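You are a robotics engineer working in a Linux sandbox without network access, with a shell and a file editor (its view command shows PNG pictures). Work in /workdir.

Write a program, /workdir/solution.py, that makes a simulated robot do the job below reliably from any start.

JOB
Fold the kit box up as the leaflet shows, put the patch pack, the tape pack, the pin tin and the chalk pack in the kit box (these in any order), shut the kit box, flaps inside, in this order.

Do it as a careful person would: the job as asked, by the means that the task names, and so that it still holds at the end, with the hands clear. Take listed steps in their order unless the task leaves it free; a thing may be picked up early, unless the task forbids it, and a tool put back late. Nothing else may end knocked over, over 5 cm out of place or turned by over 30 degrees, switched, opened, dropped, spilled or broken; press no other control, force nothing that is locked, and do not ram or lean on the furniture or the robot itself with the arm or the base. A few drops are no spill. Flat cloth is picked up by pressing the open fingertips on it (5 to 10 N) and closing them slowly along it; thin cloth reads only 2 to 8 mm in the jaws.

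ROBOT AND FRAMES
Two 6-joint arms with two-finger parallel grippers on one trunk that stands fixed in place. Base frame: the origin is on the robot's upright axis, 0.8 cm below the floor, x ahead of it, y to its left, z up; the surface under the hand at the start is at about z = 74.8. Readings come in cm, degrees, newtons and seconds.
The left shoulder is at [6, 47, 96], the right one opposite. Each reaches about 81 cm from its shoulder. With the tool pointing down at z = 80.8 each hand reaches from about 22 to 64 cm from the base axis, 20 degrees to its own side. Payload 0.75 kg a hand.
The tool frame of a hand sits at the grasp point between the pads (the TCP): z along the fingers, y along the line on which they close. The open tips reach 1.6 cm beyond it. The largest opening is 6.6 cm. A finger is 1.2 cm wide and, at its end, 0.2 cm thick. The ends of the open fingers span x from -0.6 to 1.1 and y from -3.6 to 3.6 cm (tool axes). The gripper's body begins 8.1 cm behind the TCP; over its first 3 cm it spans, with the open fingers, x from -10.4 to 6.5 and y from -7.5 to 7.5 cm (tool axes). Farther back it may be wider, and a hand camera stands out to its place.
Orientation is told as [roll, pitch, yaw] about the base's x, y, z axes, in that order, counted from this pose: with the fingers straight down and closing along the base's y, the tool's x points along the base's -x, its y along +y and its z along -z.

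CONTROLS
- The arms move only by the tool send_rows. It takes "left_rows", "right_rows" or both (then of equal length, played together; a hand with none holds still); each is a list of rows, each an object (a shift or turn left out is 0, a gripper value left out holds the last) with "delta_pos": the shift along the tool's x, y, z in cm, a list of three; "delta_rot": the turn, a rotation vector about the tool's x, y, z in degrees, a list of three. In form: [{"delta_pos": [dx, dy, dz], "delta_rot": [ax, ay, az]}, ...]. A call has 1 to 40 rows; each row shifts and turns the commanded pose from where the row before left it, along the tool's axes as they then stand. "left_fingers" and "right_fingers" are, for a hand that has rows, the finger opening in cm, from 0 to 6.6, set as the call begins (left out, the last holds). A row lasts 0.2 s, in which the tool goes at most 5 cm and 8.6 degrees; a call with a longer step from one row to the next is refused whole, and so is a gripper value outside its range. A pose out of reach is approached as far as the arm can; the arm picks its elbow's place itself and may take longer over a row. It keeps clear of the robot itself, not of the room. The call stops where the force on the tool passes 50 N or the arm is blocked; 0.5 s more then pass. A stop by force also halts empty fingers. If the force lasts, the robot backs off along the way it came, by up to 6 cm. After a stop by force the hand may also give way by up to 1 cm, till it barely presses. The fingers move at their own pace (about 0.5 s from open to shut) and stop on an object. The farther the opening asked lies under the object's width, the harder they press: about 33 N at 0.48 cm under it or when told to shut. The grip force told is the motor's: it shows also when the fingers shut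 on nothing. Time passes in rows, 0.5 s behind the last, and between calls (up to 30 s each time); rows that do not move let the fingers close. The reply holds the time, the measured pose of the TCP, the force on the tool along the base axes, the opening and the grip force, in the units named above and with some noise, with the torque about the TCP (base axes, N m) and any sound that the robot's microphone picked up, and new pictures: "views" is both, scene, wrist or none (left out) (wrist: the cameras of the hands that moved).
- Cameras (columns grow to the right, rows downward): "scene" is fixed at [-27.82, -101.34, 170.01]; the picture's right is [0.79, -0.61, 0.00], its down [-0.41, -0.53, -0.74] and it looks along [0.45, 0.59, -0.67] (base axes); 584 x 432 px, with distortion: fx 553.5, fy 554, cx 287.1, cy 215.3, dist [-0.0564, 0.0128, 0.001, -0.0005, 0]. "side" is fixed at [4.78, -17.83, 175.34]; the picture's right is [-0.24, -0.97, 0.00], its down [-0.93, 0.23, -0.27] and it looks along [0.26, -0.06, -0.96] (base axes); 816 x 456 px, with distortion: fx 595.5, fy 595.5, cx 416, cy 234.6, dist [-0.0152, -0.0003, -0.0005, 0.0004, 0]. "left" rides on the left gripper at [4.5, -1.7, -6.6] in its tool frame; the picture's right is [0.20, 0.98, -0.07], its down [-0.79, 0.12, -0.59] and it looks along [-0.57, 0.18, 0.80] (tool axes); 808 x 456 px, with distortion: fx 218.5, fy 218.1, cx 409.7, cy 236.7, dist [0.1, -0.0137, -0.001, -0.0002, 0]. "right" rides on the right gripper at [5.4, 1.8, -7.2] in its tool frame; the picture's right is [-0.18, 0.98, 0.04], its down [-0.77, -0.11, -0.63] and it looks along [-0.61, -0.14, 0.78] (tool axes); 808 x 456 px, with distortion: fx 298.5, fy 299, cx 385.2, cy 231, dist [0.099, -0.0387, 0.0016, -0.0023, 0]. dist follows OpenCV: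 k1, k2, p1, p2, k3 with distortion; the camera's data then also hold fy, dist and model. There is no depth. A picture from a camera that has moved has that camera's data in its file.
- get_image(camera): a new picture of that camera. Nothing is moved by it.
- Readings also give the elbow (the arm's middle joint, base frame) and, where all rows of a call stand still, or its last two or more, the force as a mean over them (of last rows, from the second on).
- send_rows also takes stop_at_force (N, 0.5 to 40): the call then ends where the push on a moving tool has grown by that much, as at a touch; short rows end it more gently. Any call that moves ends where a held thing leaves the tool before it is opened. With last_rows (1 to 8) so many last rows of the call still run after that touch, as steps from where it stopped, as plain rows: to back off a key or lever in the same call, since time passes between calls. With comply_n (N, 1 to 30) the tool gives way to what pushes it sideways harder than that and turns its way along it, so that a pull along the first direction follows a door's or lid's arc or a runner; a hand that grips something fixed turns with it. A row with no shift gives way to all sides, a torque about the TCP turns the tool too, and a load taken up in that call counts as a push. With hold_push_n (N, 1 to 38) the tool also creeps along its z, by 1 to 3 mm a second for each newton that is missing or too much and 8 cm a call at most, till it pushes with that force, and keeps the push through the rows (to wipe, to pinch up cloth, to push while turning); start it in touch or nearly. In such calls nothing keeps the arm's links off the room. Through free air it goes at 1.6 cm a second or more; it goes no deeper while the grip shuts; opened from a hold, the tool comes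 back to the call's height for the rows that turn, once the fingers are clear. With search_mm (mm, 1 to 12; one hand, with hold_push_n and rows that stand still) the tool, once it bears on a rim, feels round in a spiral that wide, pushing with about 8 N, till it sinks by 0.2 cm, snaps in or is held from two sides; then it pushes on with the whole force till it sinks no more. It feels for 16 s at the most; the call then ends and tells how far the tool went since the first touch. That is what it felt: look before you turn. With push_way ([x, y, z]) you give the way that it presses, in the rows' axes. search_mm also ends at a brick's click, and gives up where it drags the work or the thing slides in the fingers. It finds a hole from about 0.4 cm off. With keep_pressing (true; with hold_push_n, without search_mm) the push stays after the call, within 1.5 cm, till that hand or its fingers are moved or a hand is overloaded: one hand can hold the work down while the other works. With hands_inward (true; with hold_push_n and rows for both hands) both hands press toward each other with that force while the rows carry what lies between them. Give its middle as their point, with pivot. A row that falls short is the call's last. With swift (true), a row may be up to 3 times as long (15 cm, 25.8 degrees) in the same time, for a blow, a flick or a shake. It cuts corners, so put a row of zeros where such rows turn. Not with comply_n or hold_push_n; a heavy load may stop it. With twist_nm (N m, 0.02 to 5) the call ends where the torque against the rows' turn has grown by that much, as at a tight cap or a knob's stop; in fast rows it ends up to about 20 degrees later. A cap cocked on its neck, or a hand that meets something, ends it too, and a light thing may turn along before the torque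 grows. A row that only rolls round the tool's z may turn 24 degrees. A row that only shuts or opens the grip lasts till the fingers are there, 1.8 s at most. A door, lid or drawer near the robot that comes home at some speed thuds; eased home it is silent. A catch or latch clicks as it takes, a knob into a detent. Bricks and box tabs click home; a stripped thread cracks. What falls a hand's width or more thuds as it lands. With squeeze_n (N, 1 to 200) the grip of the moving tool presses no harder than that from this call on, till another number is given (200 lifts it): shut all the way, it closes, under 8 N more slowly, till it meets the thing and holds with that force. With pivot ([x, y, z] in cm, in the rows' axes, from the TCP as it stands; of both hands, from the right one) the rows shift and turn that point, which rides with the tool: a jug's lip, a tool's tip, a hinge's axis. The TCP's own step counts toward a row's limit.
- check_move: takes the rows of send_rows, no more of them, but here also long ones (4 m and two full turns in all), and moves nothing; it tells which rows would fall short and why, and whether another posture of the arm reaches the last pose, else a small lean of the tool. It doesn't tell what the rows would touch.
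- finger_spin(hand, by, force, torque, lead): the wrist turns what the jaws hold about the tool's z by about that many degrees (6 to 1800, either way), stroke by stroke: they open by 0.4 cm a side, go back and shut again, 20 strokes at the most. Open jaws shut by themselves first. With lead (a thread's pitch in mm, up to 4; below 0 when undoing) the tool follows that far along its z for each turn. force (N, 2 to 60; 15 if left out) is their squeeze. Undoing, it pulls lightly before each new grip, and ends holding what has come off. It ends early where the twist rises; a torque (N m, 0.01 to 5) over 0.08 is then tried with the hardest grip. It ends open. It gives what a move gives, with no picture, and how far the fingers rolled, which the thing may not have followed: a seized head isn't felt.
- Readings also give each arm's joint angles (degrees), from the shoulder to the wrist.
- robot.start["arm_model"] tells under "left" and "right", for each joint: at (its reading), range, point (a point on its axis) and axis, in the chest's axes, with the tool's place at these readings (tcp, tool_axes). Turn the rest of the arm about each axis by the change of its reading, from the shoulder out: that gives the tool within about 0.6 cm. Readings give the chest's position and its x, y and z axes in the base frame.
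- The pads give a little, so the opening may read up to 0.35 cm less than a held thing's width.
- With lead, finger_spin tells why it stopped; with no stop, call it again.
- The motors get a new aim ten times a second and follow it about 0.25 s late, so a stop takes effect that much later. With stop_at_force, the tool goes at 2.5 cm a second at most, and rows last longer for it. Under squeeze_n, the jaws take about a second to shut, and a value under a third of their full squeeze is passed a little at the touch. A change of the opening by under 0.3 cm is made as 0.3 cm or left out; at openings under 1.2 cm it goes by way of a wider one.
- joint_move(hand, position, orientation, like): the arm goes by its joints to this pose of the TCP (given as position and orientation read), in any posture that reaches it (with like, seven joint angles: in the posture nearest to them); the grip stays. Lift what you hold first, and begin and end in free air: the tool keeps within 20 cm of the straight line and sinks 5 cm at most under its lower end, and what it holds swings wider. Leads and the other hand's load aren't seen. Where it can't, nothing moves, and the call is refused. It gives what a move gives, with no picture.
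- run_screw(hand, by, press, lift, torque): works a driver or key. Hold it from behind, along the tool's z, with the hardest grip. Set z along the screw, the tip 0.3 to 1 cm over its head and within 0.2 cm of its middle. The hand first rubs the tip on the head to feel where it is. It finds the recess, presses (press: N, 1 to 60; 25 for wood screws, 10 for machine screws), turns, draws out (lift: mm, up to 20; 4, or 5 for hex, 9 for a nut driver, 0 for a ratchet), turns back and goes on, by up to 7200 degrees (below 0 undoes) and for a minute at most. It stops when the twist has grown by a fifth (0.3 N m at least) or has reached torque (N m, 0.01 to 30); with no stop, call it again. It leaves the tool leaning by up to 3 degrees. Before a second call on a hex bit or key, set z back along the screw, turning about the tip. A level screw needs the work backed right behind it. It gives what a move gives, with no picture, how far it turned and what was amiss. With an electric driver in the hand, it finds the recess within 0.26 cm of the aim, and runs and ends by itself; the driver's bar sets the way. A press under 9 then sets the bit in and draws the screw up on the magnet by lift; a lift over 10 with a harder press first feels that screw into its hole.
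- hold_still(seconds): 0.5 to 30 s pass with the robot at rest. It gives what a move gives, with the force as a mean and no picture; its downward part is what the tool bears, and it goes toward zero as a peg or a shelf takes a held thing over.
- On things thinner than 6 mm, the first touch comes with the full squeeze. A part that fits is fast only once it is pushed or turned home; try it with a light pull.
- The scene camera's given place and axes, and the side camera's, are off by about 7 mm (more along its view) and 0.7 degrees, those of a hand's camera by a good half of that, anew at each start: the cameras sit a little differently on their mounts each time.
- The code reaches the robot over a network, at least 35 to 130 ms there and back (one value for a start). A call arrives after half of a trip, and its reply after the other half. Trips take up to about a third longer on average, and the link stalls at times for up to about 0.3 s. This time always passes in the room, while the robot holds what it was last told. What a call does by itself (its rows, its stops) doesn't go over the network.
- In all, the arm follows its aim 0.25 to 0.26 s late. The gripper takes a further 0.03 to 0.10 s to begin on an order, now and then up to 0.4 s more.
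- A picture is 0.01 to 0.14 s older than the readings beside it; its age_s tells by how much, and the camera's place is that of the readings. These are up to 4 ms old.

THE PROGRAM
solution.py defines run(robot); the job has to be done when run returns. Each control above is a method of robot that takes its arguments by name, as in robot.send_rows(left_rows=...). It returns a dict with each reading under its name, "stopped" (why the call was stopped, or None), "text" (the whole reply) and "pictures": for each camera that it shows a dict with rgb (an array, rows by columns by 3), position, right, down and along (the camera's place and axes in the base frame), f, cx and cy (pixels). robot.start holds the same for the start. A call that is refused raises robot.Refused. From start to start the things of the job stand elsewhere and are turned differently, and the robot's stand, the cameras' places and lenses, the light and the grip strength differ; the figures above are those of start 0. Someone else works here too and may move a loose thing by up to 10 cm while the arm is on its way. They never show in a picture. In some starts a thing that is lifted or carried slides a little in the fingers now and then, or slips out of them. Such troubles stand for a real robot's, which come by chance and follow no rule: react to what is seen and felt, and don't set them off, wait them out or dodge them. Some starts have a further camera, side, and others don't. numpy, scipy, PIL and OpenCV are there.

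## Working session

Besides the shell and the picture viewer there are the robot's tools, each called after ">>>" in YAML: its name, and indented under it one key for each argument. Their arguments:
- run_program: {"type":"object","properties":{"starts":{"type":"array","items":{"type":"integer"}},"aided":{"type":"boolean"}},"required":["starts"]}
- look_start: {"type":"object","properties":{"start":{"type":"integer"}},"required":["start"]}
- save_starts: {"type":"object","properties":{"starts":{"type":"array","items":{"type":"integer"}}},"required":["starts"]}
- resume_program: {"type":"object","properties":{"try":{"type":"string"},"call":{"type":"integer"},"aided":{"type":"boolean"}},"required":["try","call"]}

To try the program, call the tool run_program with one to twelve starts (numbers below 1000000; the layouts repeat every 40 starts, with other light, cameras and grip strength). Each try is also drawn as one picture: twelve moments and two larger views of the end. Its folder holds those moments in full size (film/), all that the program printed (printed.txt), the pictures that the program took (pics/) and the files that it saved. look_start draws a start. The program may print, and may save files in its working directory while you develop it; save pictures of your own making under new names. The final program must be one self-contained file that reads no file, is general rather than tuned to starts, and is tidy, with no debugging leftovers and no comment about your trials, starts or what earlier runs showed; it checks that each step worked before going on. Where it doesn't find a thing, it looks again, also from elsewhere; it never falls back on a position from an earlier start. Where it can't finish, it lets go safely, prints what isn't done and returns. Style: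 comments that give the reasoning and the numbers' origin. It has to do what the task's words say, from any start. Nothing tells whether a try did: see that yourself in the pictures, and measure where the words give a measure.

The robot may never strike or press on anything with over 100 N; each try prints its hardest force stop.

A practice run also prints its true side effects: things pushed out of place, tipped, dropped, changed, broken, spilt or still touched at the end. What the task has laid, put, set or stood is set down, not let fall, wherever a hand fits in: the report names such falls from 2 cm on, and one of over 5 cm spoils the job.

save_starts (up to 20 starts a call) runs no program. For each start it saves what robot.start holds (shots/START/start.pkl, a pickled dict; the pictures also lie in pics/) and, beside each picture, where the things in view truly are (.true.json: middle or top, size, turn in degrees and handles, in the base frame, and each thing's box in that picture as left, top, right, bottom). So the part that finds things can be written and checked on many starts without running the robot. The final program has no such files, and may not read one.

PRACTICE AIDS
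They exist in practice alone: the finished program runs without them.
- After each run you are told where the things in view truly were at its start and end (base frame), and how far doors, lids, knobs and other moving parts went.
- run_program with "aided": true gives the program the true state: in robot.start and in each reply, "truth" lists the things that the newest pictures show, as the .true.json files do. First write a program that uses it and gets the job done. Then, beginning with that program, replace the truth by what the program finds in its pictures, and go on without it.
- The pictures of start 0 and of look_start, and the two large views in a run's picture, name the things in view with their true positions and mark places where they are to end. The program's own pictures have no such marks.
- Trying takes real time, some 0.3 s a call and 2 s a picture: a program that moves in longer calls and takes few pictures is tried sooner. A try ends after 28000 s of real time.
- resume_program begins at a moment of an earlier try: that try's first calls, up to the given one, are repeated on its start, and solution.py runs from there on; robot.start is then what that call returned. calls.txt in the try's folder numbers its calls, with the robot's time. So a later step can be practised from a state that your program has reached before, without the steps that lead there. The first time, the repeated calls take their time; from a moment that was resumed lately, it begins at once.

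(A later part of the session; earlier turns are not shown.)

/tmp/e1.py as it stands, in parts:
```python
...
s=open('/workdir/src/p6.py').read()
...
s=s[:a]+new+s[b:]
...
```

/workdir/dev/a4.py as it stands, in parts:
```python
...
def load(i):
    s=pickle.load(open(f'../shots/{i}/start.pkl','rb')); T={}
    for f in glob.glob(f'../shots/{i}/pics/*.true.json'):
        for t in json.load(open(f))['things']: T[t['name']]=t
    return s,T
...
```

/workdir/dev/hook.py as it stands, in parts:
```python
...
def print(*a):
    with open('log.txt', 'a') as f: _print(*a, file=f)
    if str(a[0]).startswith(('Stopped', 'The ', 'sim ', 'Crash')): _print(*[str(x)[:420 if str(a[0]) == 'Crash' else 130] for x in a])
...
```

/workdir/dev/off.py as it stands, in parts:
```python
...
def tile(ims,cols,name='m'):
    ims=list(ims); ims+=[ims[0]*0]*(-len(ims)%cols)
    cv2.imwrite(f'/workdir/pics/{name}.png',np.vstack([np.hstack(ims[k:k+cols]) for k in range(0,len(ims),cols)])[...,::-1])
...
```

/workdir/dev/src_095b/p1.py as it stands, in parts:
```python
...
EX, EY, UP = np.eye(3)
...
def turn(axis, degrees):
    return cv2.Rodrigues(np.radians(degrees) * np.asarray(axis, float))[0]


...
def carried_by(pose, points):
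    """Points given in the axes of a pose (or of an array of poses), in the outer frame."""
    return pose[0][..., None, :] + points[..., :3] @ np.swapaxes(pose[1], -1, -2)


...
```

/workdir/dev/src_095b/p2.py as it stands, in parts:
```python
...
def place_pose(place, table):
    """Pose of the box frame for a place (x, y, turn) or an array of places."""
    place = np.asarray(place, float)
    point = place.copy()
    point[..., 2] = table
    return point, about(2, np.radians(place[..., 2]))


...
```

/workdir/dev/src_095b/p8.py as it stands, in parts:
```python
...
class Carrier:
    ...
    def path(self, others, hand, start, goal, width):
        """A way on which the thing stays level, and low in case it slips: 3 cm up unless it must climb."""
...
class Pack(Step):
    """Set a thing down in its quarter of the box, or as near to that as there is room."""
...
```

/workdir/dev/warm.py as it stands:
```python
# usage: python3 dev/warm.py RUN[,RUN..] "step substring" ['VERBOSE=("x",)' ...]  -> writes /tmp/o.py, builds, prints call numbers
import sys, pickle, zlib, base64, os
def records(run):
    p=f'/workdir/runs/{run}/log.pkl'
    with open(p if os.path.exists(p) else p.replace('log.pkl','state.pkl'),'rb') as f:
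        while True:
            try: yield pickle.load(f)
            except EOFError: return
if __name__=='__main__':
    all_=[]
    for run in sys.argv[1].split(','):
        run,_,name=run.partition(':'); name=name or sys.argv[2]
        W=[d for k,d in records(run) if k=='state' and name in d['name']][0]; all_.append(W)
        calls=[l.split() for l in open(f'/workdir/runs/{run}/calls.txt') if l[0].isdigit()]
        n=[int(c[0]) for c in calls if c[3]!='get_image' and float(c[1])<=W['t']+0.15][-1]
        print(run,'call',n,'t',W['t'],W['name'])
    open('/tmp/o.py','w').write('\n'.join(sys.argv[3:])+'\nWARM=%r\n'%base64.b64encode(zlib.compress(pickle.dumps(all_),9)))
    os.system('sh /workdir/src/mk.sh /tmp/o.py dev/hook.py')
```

```bash
cd /workdir; cat src/p8.py
```

```text
# ---------------------------------------------------------------- carrying the things

SQUEEZE = 9   # holds the heaviest pack many times over and leaves no mark on it

Transfer = namedtuple("Transfer", "hand pick width path target strain")


def grasps(name, thing):
    """Grips (hand, its pose in the thing's axes, those axes, width, dislike).

    Tilting the hand along the pads adds up to 15 cm of reach. If that is not enough
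    it leans a further 12 degrees away from its shoulder, which the pads can take up.
    """
    length, width = SIZES[name]
    for hand, spin, roll in product(HANDS, (0, 30, 60) if name == "pin tin" else (0,), (0, 180, 90, 270)):
        along, across = (width, length) if roll % 180 else (length, width)
        bearing = bearing_from(hand, thing.middle) - thing.heading - spin
        for tilt, lean in product((0, 15, -15, 30, -30, 42, -42), (0, 12)) if across < 6 else ():
            level = turn(UP, roll) @ turn(EY, tilt) @ POINTING_DOWN
            nearer_end = -level[:, 2] * (1, 1, 0) * 0.2 * along * (abs(tilt) > 40 and name != "pin tin")
            grip = (UP * (1.1 + 0.03 * lean) + level[:, 2] * 0.7 + nearer_end,
                    turn([sin(bearing), -cos(bearing), 0], lean) @ level)
            yield hand, grip, turn(UP, thing.heading + spin), across, 4 * (1 - cos(tilt)) + lean


def before_pick(pick):
    """From here the thing shows between the open fingers."""
    return shifted(pick, UP * 2 - pick[1][:, 2] * 7)


class Carrier:
    """Plans and makes the move of one thing to the best of some targets (x, y, heading)."""

    def __init__(self, job, name, targets, level, dislike):
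        self.job, self.scene, self.name = job, job.scene, name
        self.targets, self.level, self.dislike = targets, level, dislike

    def hand_strain(self, others, hand, poses, opening):
        spheres = hand_spheres(opening)
        centres = carried_by(poses, spheres)
        loose, fixed = ((gaps - spheres[:, 3]).min(axis=-1)
                        for gaps in (others.query(centres)[0], self.scene.room.gap(centres)))
        return strain(inverse(hand, poses)[1] + 0.5) + strain(2 * loose + 2.4) + strain(fixed + 1.5)

    def path(self, others, hand, start, goal, width):
        """A way on which the thing stays level, and low in case it slips: 3 cm up unless it must climb."""
        held = (self.scene.things[self.name].cloud() - start[0]) @ start[1]
        spheres = np.vstack([hand_spheres(width), np.column_stack([held, np.full(len(held), 1.3)])])
        heights = np.array([3.2, 7.2, 11, 16, 22])
        swing = Rotation.from_matrix(goal[1] @ start[1].T).as_rotvec()[2]
        for way_round in (swing, swing - np.copysign(2 * np.pi, swing)):
            share = np.linspace(0, 1, 3 + int(max(norm(goal[0] - start[0]) / 1.5, abs(way_round) * 8)))
            points = start[0] + np.outer(share, goal[0] - start[0])
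            axes = about(2, way_round * share) @ start[1]
            centres = carried_by((points, axes), spheres) + UP * heights[:, None, None, None]
            gaps = np.minimum(others.query(centres)[0], self.scene.room.gap(centres)) - spheres[:, 3]
            lowest = np.minimum(gaps.min(axis=-1), 0).argmax(axis=0)
            points += np.outer(ndimage.maximum_filter1d(heights[lowest], 5), UP)
            q, room = inverse(hand, (points, axes))
            if room.min() > -0.3 and np.abs(np.diff(q, axis=0)).max() < 0.6:
                return list(zip(points, axes)) + [goal]
        return None

    def plan(self):
        others, picks, pairs = self.scene.card_and_things(without=self.name), [], []
        thing = self.scene.things[self.name]
        for hand, grip, lying, width, dislike in grasps(self.name, thing):
            pick = thing.middle + lying @ grip[0], lying @ grip[1]
            detour = min(norm(inverse(hand, pick)[0] - self.job.drive.arms[hand].q), 0.6)
            cost = max(self.hand_strain(others, hand, pose, min(width + 2, OPEN)) for pose in (pick, before_pick(pick)))
            picks.append((cost + dislike + 4 * detour, hand, pick, grip, width))
        origins, turns = place_pose(self.targets, self.level)
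        for cost, hand, pick, grip, width in sorted(picks, key=lambda p: p[0])[:16]:
            goals = origins + turns @ grip[0], turns @ grip[1]
            leaving = [self.hand_strain(others, hand, shifted(goals, UP * lift), width + 0.6) for lift in (0, 5, 9)]
            costs = cost + self.dislike + np.max(leaving, axis=0)
            pairs += [Transfer(hand, pick, width, (goals[0][i], goals[1][i]), self.targets[i], costs[i])
                      for i in np.argsort(costs)[:2]]
        for pair in sorted(pairs, key=lambda p: p.strain):
            path = self.path(others, pair.hand, pair.pick, pair.path, pair.width)
            if path:
                return pair._replace(path=path)
        raise Setback(f"no way was found to carry the {self.name}")

    def close_in(self):
        """Look from right before the thing till it lies where it was last seen."""
        for _ in range(4):
            plan, before = self.plan(), self.scene.things[self.name]
            self.job.pilot.make_room(plan.hand)
            view = self.job.pilot.view_from(plan.hand, before_pick(plan.pick))
            if not self.scene.find([view], self.name, within=12):
                self.job.look_for(self.name)
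            if norm(self.scene.things[self.name].middle - before.middle) < 1.5:
                break
        return self.plan()

    def run(self):
        drive, (hand, pick, width, path, target, _) = self.job.drive, self.close_in()
        self.job.pilot.make_room(hand)
        self.job.pilot.travel(hand, before_pick(pick), min(width + 2, OPEN))
        self.job.pilot.at_work.add(hand)
        drive.move(hand, shifted(pick, UP * 2.6))
        drive.settle(hand)
        drive.move(hand, pick, step=0.5)
        if drive.at(hand)[0][2] > pick[0][2] + 0.7:
            raise Setback(f"a finger came down on the {self.name}")
        drive.move(hand, fingers=0, squeeze_n=SQUEEZE, still=5)
        if abs(drive.opening(hand) - width) > 0.9:
            raise Setback(f"the {self.name} is not properly between the fingers")
        try:
            self.carry(hand, path, width)
        except Setback:
            self.turn_back(hand, [pick, *path[:-1]], width)
            raise
        drive.move(hand, fingers=drive.opening(hand) + 0.8, still=3)
        self.scene.things[self.name] = Thing(np.append(target[:2], self.level), target[2], *SIZES[self.name])

    def carry(self, hand, path, width):
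        drive = self.job.drive

        def take_it(*poses, **options):
            drive.move(hand, *poses, **options)
            if drive.opening(hand) < width - 1.5:
                raise Setback(f"the {self.name} slipped out")

        take_it(path[0], step=2, still=2)
        take_it(*path[1:-1], step=2, views="wrist")
        self.job.check_place(View(drive, hand))
        take_it(shifted(path[-1], UP * 2.8))
        drive.settle(hand)
        take_it(path[-1], step=0.5)
        if drive.at(hand)[0][2] > path[-1][0][2] + 1:
            raise Setback(f"the {self.name} came down on something")

    def turn_back(self, hand, path, width):
        """Return the thing to where it lay; if it has slipped out, note where to look for it."""
        drive = self.job.drive
        drive.wait(1)
        here = drive.at(hand)[0]
        if drive.opening(hand) < width - 1.5:
            fallen = np.append(here[:2], self.scene.box.table)
            self.scene.things[self.name] = self.scene.things[self.name]._replace(middle=fallen)
        else:
            nearest = np.argmin([norm(point - here) for point, _ in path])
            drive.move(hand, *path[nearest::-1], step=1)


def reach_down(hand, points):
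    return inverse(hand, (points, POINTING_DOWN))[1]


def set_aside(job, name, ground_now, ground_later):
    """Put a thing off the ground that is needed, where the left hand can take it from straight above.

    Ground that is needed later will do as a stage, at the price of another move.
    """
    scene, thing = job.scene, job.scene.things[name]
    spots = map_grid(2, scene.box.table).reshape(-1, 3)
    gaps = scene.room.inside(spots), scene.room.gap(spots + UP), scene.card_and_things(without=name).query(spots)[0]
    now, later = (strain(2 * (cKDTree(ground).query(spots)[0] - thing.radius - BERTH))
                  for ground in (ground_now, ground_later))
    dislike = (sum(strain(1.5 * (gap - thing.radius)) for gap in gaps) + now + np.minimum(later, 8)
               + strain(reach_down("left", spots) + 1) + norm(spots - thing.middle) / 10)
    best = np.unique([np.argsort(dislike + strain(reach_down(hand, spots) + 4))[:90] for hand in HANDS])
    targets = np.array([(*spots[i, :2], heading) for i in best for heading in range(0, 360, 30)])
    Carrier(job, name, targets, scene.box.table, np.repeat(dislike[best], 12)).run()


class Pack(Step):
    """Set a thing down in its quarter of the box, or as near to that as there is room."""
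    rounds = 2
    # Middle and heading. Front row first: its things are held along Y, where the back row would be in the way.
    SLOTS = {"tape pack": (-2.9, 2.9, 0), "pin tin": (4.5, 2.6, 0),
             "patch pack": (-3.0, -3.0, 0), "chalk pack": (3.7, -3.3, 90)}
    # The floor that is left when 1 cm is kept free for the wings and 2 cm for the tuck flap's swing.
    LOW, HIGH = np.array([-7.4, -6.6]), np.array([7.4, 5.4])

    def __init__(self, thing):
        self.name, self.thing, self.slot = f"packing the {thing}", thing, np.array(self.SLOTS[thing])

    def roles(self, angles):
        return [[Part("left", None, [(np.append(self.slot[:2], 1), slanted(-8, roll))], 4) for roll in (90, 180, 270)]]

    @staticmethod
    def lying_in(slots, name):
        return carried_by(place_pose(slots, CARD), Thing(np.zeros(3), 0, *SIZES[name]).cloud())

    def overhang(self, points):
        return np.maximum(self.LOW - points[..., :2], points[..., :2] - self.HIGH).max(axis=(-1, -2))

    def crowding(self, points, packed):
        """The cost of coming within 1 cm of a packed thing, or of the slot of one that is still to come."""
        cost = 0
        for name in self.SLOTS.keys() - {self.thing}:
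            taken = packed[name].cloud() if name in packed else self.lying_in(self.SLOTS[name], name)
            gaps = np.maximum(taken.min(axis=0) - points.max(axis=1), points.min(axis=1) - taken.max(axis=0))
            cost += (30 if name in packed else 10) * np.maximum(0, 1 - gaps[:, :2].max(axis=1)) ** 2
        return cost

    def shortfall(self, scene):
        return 99 * (self.thing not in scene.packed)

    def run(self, job, _):
        if self.thing not in job.scene.things:
            job.look_for(self.thing)
        box, offsets = job.box, np.arange(-3, 3.1, 0.5)
        slots = self.slot + np.array(list(product(offsets, offsets, (0, 90, 180, 270))))
        slots = slots[self.overhang(self.lying_in(slots, self.thing)) < 0]
        crosswise = np.abs(sin(slots[:, 2] - self.slot[2])) * np.subtract(*SIZES[self.thing])
        dislike = (3 * norm((slots - self.slot)[:, :2]) + 3 * crosswise
                   + self.crowding(self.lying_in(slots, self.thing), job.scene.packed))
        targets = np.column_stack([carried_by(box.pose(), slots)[:, :2], slots[:, 2] + box.place[2]])
        Carrier(job, self.thing, targets, box.table + CARD, dislike).run()
        job.let_go()
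        job.scene.find(job.look(["left"]), self.thing, within=4)
        thing = job.scene.things[self.thing]
        heading = 0 if self.thing == "pin tin" else thing.heading - box.place[2]
        thing = thing._replace(middle=box.to_box(thing.middle), heading=heading)
        if self.overhang(thing.cloud()) < 1:
            del job.scene.things[self.thing]
            job.scene.packed[self.thing] = thing
```

```bash
cd /workdir; cat > dev/t32.py <<'E'
# true places of the packs in the box frame at the looks after packing
exec(open('/workdir/dev/off.py').read())
for run in sys.argv[1:]:
    out=[]
    for k,d in records(run):
        if k=='state' and d['name'].startswith('bringing') and not out:
            out.append('plan '+' '.join('%s(%.1f,%.1f)'%(n[:2],*t[0][:2]) for n,t in d['packed'].items()))
        if k=='look' and d['step'].startswith('bringing') and len(out)<2:
            T=d['truth']; b=T['kit box']; R=turn(UP,b.get('yaw',b.get('turn',0))-180)
            out.append('true '+' '.join('%s(%.1f,%.1f)%s'%(n[:2],*((np.array(T[n]['centre'])-b['centre'])@R)[:2],'' if abs(T[n]['t']-b['t'])<9 else '?') for n in Pack.SLOTS))
    print(run[-3:],*out)
print(b, T['pin tin'], T['kit box lid flap'])
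E
timeout 120 python3 dev/t32.py 096_start201 096_start204 096_start215 096_start219 096_start221 096_start223 096_start224 096_start227 096_start228 | cut -c1-700
```

```text
201 plan ta(-2.9,2.7) pi(4.3,2.5) pa(-3.3,-2.8) ch(3.5,-3.3) true ta(-2.9,2.8) pi(4.2,2.9) pa(-3.2,-2.5) ch(3.8,-2.9)
204 plan ta(-2.9,2.9) pi(4.4,2.2) pa(-3.2,-2.9) ch(3.6,-3.1) true ta(-3.2,2.6) pi(4.6,3.0) pa(-3.1,-2.9) ch(3.7,-3.2)
215 plan ta(-3.5,2.6) pi(4.5,2.4) pa(-3.1,-3.0) ch(3.7,-3.3) true ta(-4.0,3.3) pi(4.5,2.6) pa(-3.3,-2.8) ch(3.6,-3.0)
219 plan ta(-3.0,3.0) pi(4.1,2.6) pa(-3.0,-3.1) ch(3.5,-2.8) true ta(-3.0,3.0) pi(4.3,2.6) pa(-2.9,-3.2) ch(3.5,-2.9)
221 plan ta(-3.0,2.9) pi(4.0,2.6) pa(-3.2,-2.6) ch(4.0,-3.4) true ta(-3.1,2.7) pi(4.1,2.7) pa(-3.2,-2.6) ch(3.9,-3.3)
223 plan ta(-3.3,2.5) pi(4.4,2.1) pa(-3.1,-3.4) ch(3.6,-3.5) true ta(-3.1,2.5) pi(4.5,2.2) pa(-3.0,-3.1) ch(3.6,-3.4)
224 plan ta(-2.8,2.9) pi(4.4,2.3) pa(-3.2,-3.1) ch(3.6,-3.4) true ta(-2.9,2.9) pi(4.4,2.5) pa(-3.1,-2.9) ch(3.6,-3.4)
227 plan ta(-3.2,2.4) pi(4.9,1.9) pa(-3.2,-3.1) ch(4.1,-2.8) true ta(-3.1,2.8) pi(4.8,2.8) pa(-3.0,-2.3) ch(3.9,-2.3)
228 plan ta(-3.0,2.6) pi(4.5,2.4) pa(-3.3,-3.1) ch(3.4,-3.2) true ta(-2.9,3.1) pi(4.5,2.8) pa(-3.1,-2.8) ch(3.6,-2.9)
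{'name': 'kit box', 'centre': [36.0, -7.8, 74.4], 'size': [17.3, 16.3, 0.3], 'yaw': 151.0, 'tilt': 0, 'foot_top_z': [74.2, 74.5], 't': 2148.0} {'name': 'pin tin', 'centre': [41.3, -7.5, 75.5], 'size': [4.8, 4.8, 1.9], 'yaw': -12.0, 'tilt': 0, 'foot_top_z': [74.5, 76.4], 't': 2148.0} {'name': 'kit box lid flap', 'centre': [26.1, -25.8, 90.2], 'handles': [[26.7, -24.7, 90.9]], 'moves': 'turns', 'axis': [-0.88, 0.48, 0.0], 'pivot': [25.2, -27.5, 89.1], 'now': 103.8, 'shut_open': [90.0, 0.0], 't': 2148.0}
```

```bash
cd /workdir; ls runs/096_start201 runs/096_start201/pics | awk 'NR<12'; ls runs/096_start201/pics | grep -c true; cat > dev/t33.py <<'E'
# zoom on side peeks with the left fingertip (from the log) marked
exec(open('/workdir/dev/off.py').read())
import json
run='096_start201'
F=sorted(glob.glob(f'/workdir/runs/{run}/pics/*_s*.png'),key=lambda f:int(os.path.basename(f).split('_')[0]))
calls=[l.split() for l in open(f'/workdir/runs/{run}/calls.txt') if l[0].isdigit()]
T=[float(c[1]) for c in calls if c[3]=='get_image']; n=min(len(T),len(F))
P=[(t,f) for t,f in zip(T[-n:],F[-n:]) if 2395<=t<=2412]
pl=np.array([36.1,-7.8,-29.5]); B=place_pose(pl,73.25); ims=[]
for t,f in P:
    J=json.load(open(f[:-3]+'json'))
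    def px(p):
        v=carried_by(B,np.array(p,float))[0]-J['position']; z=v@J['along']; return J['cx']+J['f']*(v@J['right'])/z,J['cy']+J['f']*(v@J['down'])/z
    u,w=px((-6,1,13)); r=62; im=cv2.imread(f)[int(w-r):int(w+r),int(u-r):int(u+r),::-1]
    im=cv2.resize(np.uint8(255*(im/255.)**0.55),(500,500),interpolation=cv2.INTER_CUBIC); ims.append(im)
tile(ims,3); print(J['position'],(np.array(J['position'])-B[0])@B[1])
E
python3 dev/t33.py
```

```text
runs/096_start201:
calls.txt
film
film.png
log.pkl
log.txt
pics
printed.txt
solution.py
state.pkl

0
[5.09, 21.98, 204.3] [-41.65  10.65 131.05]
```

View /workdir/pics/m.png

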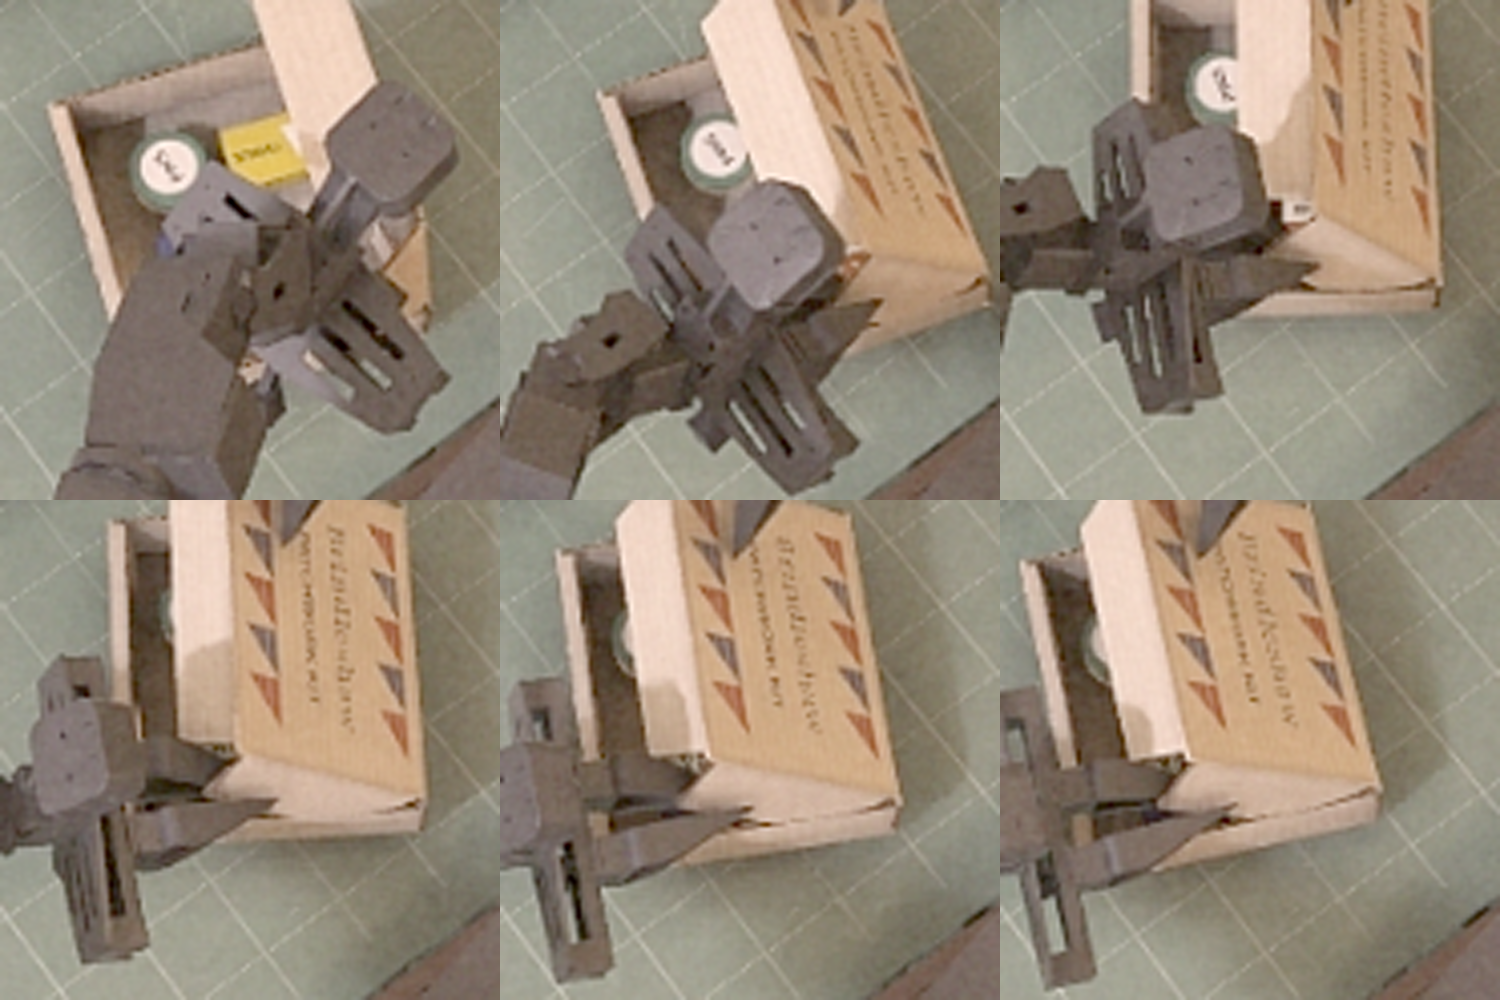

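```bash
cd /workdir; sh dev/lg.sh 096_start201 shutting zzz | head -9 | cut -c1-200; sh dev/lg.sh 096_start201 bringing shutting | tail -12 | cut -c1-160; cat src/p5.py | sed -n '/^class Pilot/,$p'; grep -n -A22 "^BODY" src/p1.py; sed -n '/^class View/,/def note_mat/p' src/p3.py; grep -h "force on the tool" runs/096_start219/log.txt runs/096_start224/log.txt | cut -c1-200; sh dev/sb.sh '096*' 3 | cut -c1-200 | head -30
```

```text
shutting the lid
m r [-.1 -2.9 16.8] e[-.1 0 0] F[-1 3 -1] w.00/5 t19.0 
m r [-.1 -1.8 11.6] e[-.1 -.2 -.1] F[-1 -5 1] w.00/5 t18.6 
m l [-9.5 .8 8.6] e[.1 -.1 .6] F[3 0 -2] w1.51/0 t.7 
m l [-9.9 7.9 9.3] e[.1 .1 -.1] F[4 0 -4] w1.51/0 t.2 li=53
m r [-.1 .2 9.3] e[-.1 .2 .2] F[-1 -3 3] w.00/5 t18.9 ba=84 li=66
the left hand did not get where it was sent
while letting go, the move was stopped in row 5 (left hand): the arm was blocked (hand on something outside); the commanded pose is now the measured one
m l [-1.3 12.2 13.4] e[-.1 0 -.4] F[7 0 -3] w.00/2 t-4.3 li=62 fbe=90 nbe=89
m r [10.6 -6.1 15.4] e[1.4 -.4 0] F[7 3 -1] w5.18/0 t-14.3 ba=60 fw=80 nw=59
m l [-11.6 -5.7 12.5] e[-2.4 -2.1 -.7] F[-7 -2 0] w.24/21 t-4.5 r [8.1 -5.4 15.8] e[1.6 -.2 .3] F[9 3 1] w5.10/0 t-14.1 ba=69 li=46 fw=99 nw=74
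m l [-8.2 -2 11.8] e[-.5 1.6 -1.4] F[-22 16 -1] w.19/21 t-1.5 r [10.2 -6.7 15.4] e[3.7 -1.5 0] F[18 -11 1] w5.18/0 t-13.1 fw=110
m l [-8.6 -.2 10.8] e[-.8 .3 -1.1] F[-10 5 0] w.30/20 t2.4 r [10.2 -3.1 14.2] e[3.7 -1.3 .1] F[10 -10 4] w5.16/0 t-13.9 li=48 fw=107 nw=80
m l [-8.7 .3 10.5] e[-1 -1 .4] F[-12 3 10] w.43/20 t5.9 r [10.6 -.8 12.9] e[4.1 -1.2 .6] F[11 -12 10] w5.18/0 t-13.4 fw=101
m l [-8.8 .7 9.8] e[-1.1 -2 1.8] F[-10 1 19] w.24/21 t6.1 r [9.7 1.4 10.6] e[3.2 -.6 .4] F[10 -6 5] w5.10/0 t-14.0 li=56 fs=91 nbe=101 nw=95
m l [-9.2 -1.1 9.7] e[-1 -1.8 1.7] F[-3 1 8] w.27/20 t1.5 r [9.7 -.4 10.4] e[3.1 -.4 .2] F[6 -2 3] w5.10/0 t-14.2 nbe=96 nw=91
m r [10.2 -.6 10.9] e[.1 -.1 -.1] F[-2 -4 -1] w5.21/0 t-14.8 fw=98 nw=87
m r [10.5 -.8 12.9] e[.4 -.3 -.1] F[1 0 -4] w5.21/0 t-15.0 fw=92
m r [1.8 -1.9 25] e[-.2 -.1 0] F[0 2 -1] w6.59/0 t5.6 ri=90 ba=79
m r [11.9 -8.2 18.8] e[.1 -.1 -.3] F[1 1 2] w6.59/0 t-31.2 fw=89
[2765] look .61 [37.1 -7.5 -33.9] d[.1 -1 -3.6] ba=94(79) li=40(56) tu=95(98) fw=87(89) nw=62(85) |
class Pilot:
    """Takes the hands through free air and points their cameras."""

    # Drawn in above the robot's platform, out of the other hand's way and sight.
    REST = {"left": (np.array([27.0, 38, 104]), POINTING_DOWN),
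            "right": (np.array([27.0, -42, 104]), POINTING_DOWN)}

    def __init__(self, drive, scene):
        self.drive, self.scene = drive, scene
        self.at_work = set()   # hands that must not be sent out of the way

    def gap(self, hand, track, opening, berth=2.5):
        """The least room that the arm has along a joint track; the other arm gets an extra berth."""
        second = self.drive.arms[other(hand)]
        spheres = [np.concatenate(part) for part in zip(*(
            arm_spheres(hand, q + self.drive.arms[hand].offset, opening) for q in track))]
        beside = arm_spheres(second.hand, second.q + second.offset, self.drive.opening(second.hand))
        return min(self.scene.gap(*spheres), spheres_gap(spheres, beside) - berth * (second.hand not in self.at_work))

    def route(self, hand, pose, opening):
        """The lowest clear joint track to a pose, and its gap.

        Leaning the upper arm back lifts the track. The wrist rolls on the way, or else at the outset.
        """
        start, goal = self.drive.arms[hand].q, self.drive.arms[hand].solve(pose)
        wanted = min(2.5, self.gap(hand, [start, goal], opening) - 0.2)
        routes = []
        lifts = (7, 0), (9, 5), (15, 0), (20, 12), (28, 0), (38, 22), (50, 15)
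        for (lean, draw), roll in [((0, 0), start[5]), *product(lifts, (start[5], goal[5]))]:
            lift = np.radians([0, -lean, draw, 0, 0, 0])
            lifted = [np.clip(q + lift, np.radians(JOINT_LOW - 2), np.radians(JOINT_HIGH + 2)) for q in (start, goal)]
            lifted[0][5] = roll
            corners = [start] + lifted * (lean > 0) + [goal]
            track = [a + (b - a) * t for a, b in zip(corners, corners[1:])
                     for t in np.linspace(0, 1, 2 + int(np.degrees(norm((b - a) * [2, 2, 2, 1, 1, 1])) / 8))[1:]]
            routes.append((self.gap(hand, track, opening), track))
            if routes[-1][0] >= wanted:
                break
        return max(routes, key=lambda route: route[0])

    def travel(self, hand, pose, fingers=None):
        widest = max(self.drive.opening(hand), fingers or 0)
        gap, track = self.route(hand, pose, widest)
        if gap < min(1, self.gap(hand, track, widest, berth=-99)) and pose is not self.REST[hand]:
            self.make_room(hand)
            _, track = self.route(hand, pose, widest)
        at_start, on_the_way = (self.gap(hand, qs, widest, berth=0) for qs in ([self.drive.arms[hand].q], track))
        if on_the_way < min(0, at_start) - 0.6:
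            raise OutOfReach(f"the {hand} hand has no free way to {pose[0].round().tolist()}")
        self.drive.play({hand: track + track[-1:]}, **({} if fingers is None else {hand + "_fingers": fingers}))

    def park(self, hand):
        if norm(self.drive.aim(hand)[0] - self.REST[hand][0]) > 4:
            self.travel(hand, self.REST[hand])

    def make_room(self, hand):
        """Send the other hand to its rest unless it is at work; this one may have to leave first."""
        if other(hand) not in self.at_work:
            try:
                self.park(other(hand))
            except Setback:
                self.park(hand)
                self.park(other(hand))

    def view_from(self, hand, pose, fingers=OPEN):
        self.travel(hand, pose, float(fingers))
        self.drive.resend(hand)
        self.drive.move(hand, views="wrist")
        return View(self.drive, hand)

    def views_from(self, hand, poses):
        """One view more or less does not matter, so those that cannot be had are left out."""
        views = []
        for pose in poses:
            try:
                views.append(self.view_from(hand, pose))
            except Setback as setback:
                print(f"  a view is left out: {setback}")
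        return views

    def viewpoints(self, hand, target, seen_at):
        """Free poses that have a target at one of the given points of the tool frame."""
        bearing, found = bearing_from(hand, target), []
        for point, tilt, swing, heading in product(seen_at, (0, 18, 35, 50), (0, 50, -50), range(-180, 180, 30)):
            axes = leaning(bearing + swing, tilt, heading)
            pose = target - axes @ point, axes
            q, room = inverse(hand, pose)
            looks_down = (axes @ self.drive.arms[hand].mount[1])[2, 2] < -cos(75)
            if (tilt or not swing) and looks_down and room > 1 and self.gap(hand, [q], OPEN, berth=-99) > 3:
                found.append(pose)
        return found


def most_varied(hand, poses, count):
    """So many of the poses that differ most in their joint angles, sorted by wrist roll."""
    joints = np.reshape([inverse(hand, pose)[0] for pose in poses], (-1, 6)) * [2, 2, 2, 1.5, 2, 1]
    chosen = [0][:len(poses)]
    while len(chosen) < min(count, len(poses)):
        chosen.append(norm(joints[:, None] - joints[chosen]).min(axis=1).argmax())
    return [poses[i] for i in sorted(chosen, key=lambda i: joints[i, 5])]


134:BODY = np.array([
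135-    (0, 5.5, -11.5, 2.2), (0, -5.5, -11.5, 2.2), (0, 2.2, -12, 2.7), (0, -2.2, -12, 2.7),
136-    (-8.7, 0, -13.3, 2.9), (-5, 0, -14, 2.3), (5, 1.4, -8.8, 1.5), (5, -1.4, -8.8, 1.5),
137-    (3, 0, -11.5, 2.0), (0, 0, -16.5, 3.2), (0, 0, -21.6, 3.6)])
138-
139-
140-def hand_spheres(opening):
141-    """BODY followed by spheres along the two tapered fingers."""
142-    fingers = [(0, side * (opening / 2 + out), z, radius) for side in (1, -1)
143-               for out, z, radius in ((0.9, -8, 1.9), (0.7, -5, 1.7), (0.3, -2, 0.9))]
144-    return np.vstack([BODY, fingers])
145-
146-
147-def carried_by(pose, points):
148-    """Points given in the axes of a pose (or of an array of poses), in the outer frame."""
149-    return pose[0][..., None, :] + points[..., :3] @ np.swapaxes(pose[1], -1, -2)
150-
151-
152-def chain(hand, q):
153-    """The hand's pose, and a point on each joint's axis with that axis."""
154-    waist = about(2, q[0])
155-    elbow = SHOULDER[hand] + (waist @ about(1, q[1] + UPPER_ARM_CRANK))[:, 2] * UPPER_ARM
156-    forearm = waist @ about(1, q[1] + q[2] - np.pi / 2)
class View:
    """A hand camera's picture, freed of its lens distortion."""

    def __init__(self, drive, hand):
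        picture = drive.reply["pictures"][hand]
        self.arm, self.q = drive.arms[hand], drive.joints(hand)
        self.focal = np.array([picture["f"], picture.get("fy", picture["f"])])
        self.centre = np.array([picture["cx"], picture["cy"]])
        lens = np.array([[self.focal[0], 0, self.centre[0]], [0, self.focal[1], self.centre[1]], [0, 0, 1]])
        distortion = np.asarray(picture.get("dist", np.zeros(5)), float)
        rgb = np.asarray(picture["rgb"], np.uint8)
        self.rgb = cv2.undistort(rgb, lens, distortion)
        framed = cv2.undistort(np.full(rgb.shape[:2], 255, np.uint8), lens, distortion) == 255
        self.clear = ndimage.binary_erosion(framed & ~self.hidden(drive), iterations=2).astype(np.uint8)
        self.note_mat()

    def note_mat(self):
  the move was stopped in row 31 (left hand): the force on the tool passed its limit at 50 N (the readings are from after the stop); the commanded pose is now the measured one
  the move was stopped in row 1 (right hand): the force on the tool passed its limit at 50 N (the readings are from after the stop); the commanded pose is now the measured one
== 096_start201
folding up the inner: the panel's edge slipped off the finger
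 [654] look 0.63 [ 41.2 -32. -9. ] d[-0.5 -1.6 -0.4] in=0(0) |
bringing the lid's wings inside: a wing stands on its side wall
== 096_start204
turning in the far back ear: the patch pack is not properly between the fingers
 [846] look 0.75 [ 42. -24.6 -15.5] d[-0.1 0. 0.1] fs=83(81) fbe=-2(-2) |
== 096_start215
folding up the near wing: the box seems to have been moved
 [1705] look 0.49 [37.5 9.9 14.9] d[ 0.4 -0.3 -0.4] nw=4(0) |
bringing the lid's wings inside: the box seems to have been moved
== 096_start219
turning in the near front ear:  row 31 (left hand):  at 50 N 
 [1119] look 0.70 [40.3 5.9 -0.4] d[ 0.2 0.2 -0. ] ns=81(80) nfe=57(57) |
bringing the lid's wings inside: a wing stands on its side wall
== 096_start220
== 096_start221
== 096_start223
folding up the far side:  row 4 (left hand): the held thing left the tool
 [320] look 0.91 [ 39.3 -10. -14.6] d[-0.2 0.1 -0.6] fs=27(27) |
== 096_start224
folding up the far side:  row 1 (right hand):  at 50 N 
 [293] look 0.90 [ 38. -16.1 4.6] d[-0.2 -0. 0.1] fs=0(0) |
bringing the lid's wings inside: the box seems to have been moved
== 096_start227
bringing the lid's wings inside: a wing stands on its side wall
 [2263] look 0.35 [ 40.1 -2.7 -37.1] d[-0.2 0. 0.3] ba=31(44) li=44(22) tu=99(103) fw=69(67) nw=66(64) |
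bringing the lid's wings inside: a wing stands on its side wall
== 096_start228
packing the pin tin: a finger came down on the pin tin
```

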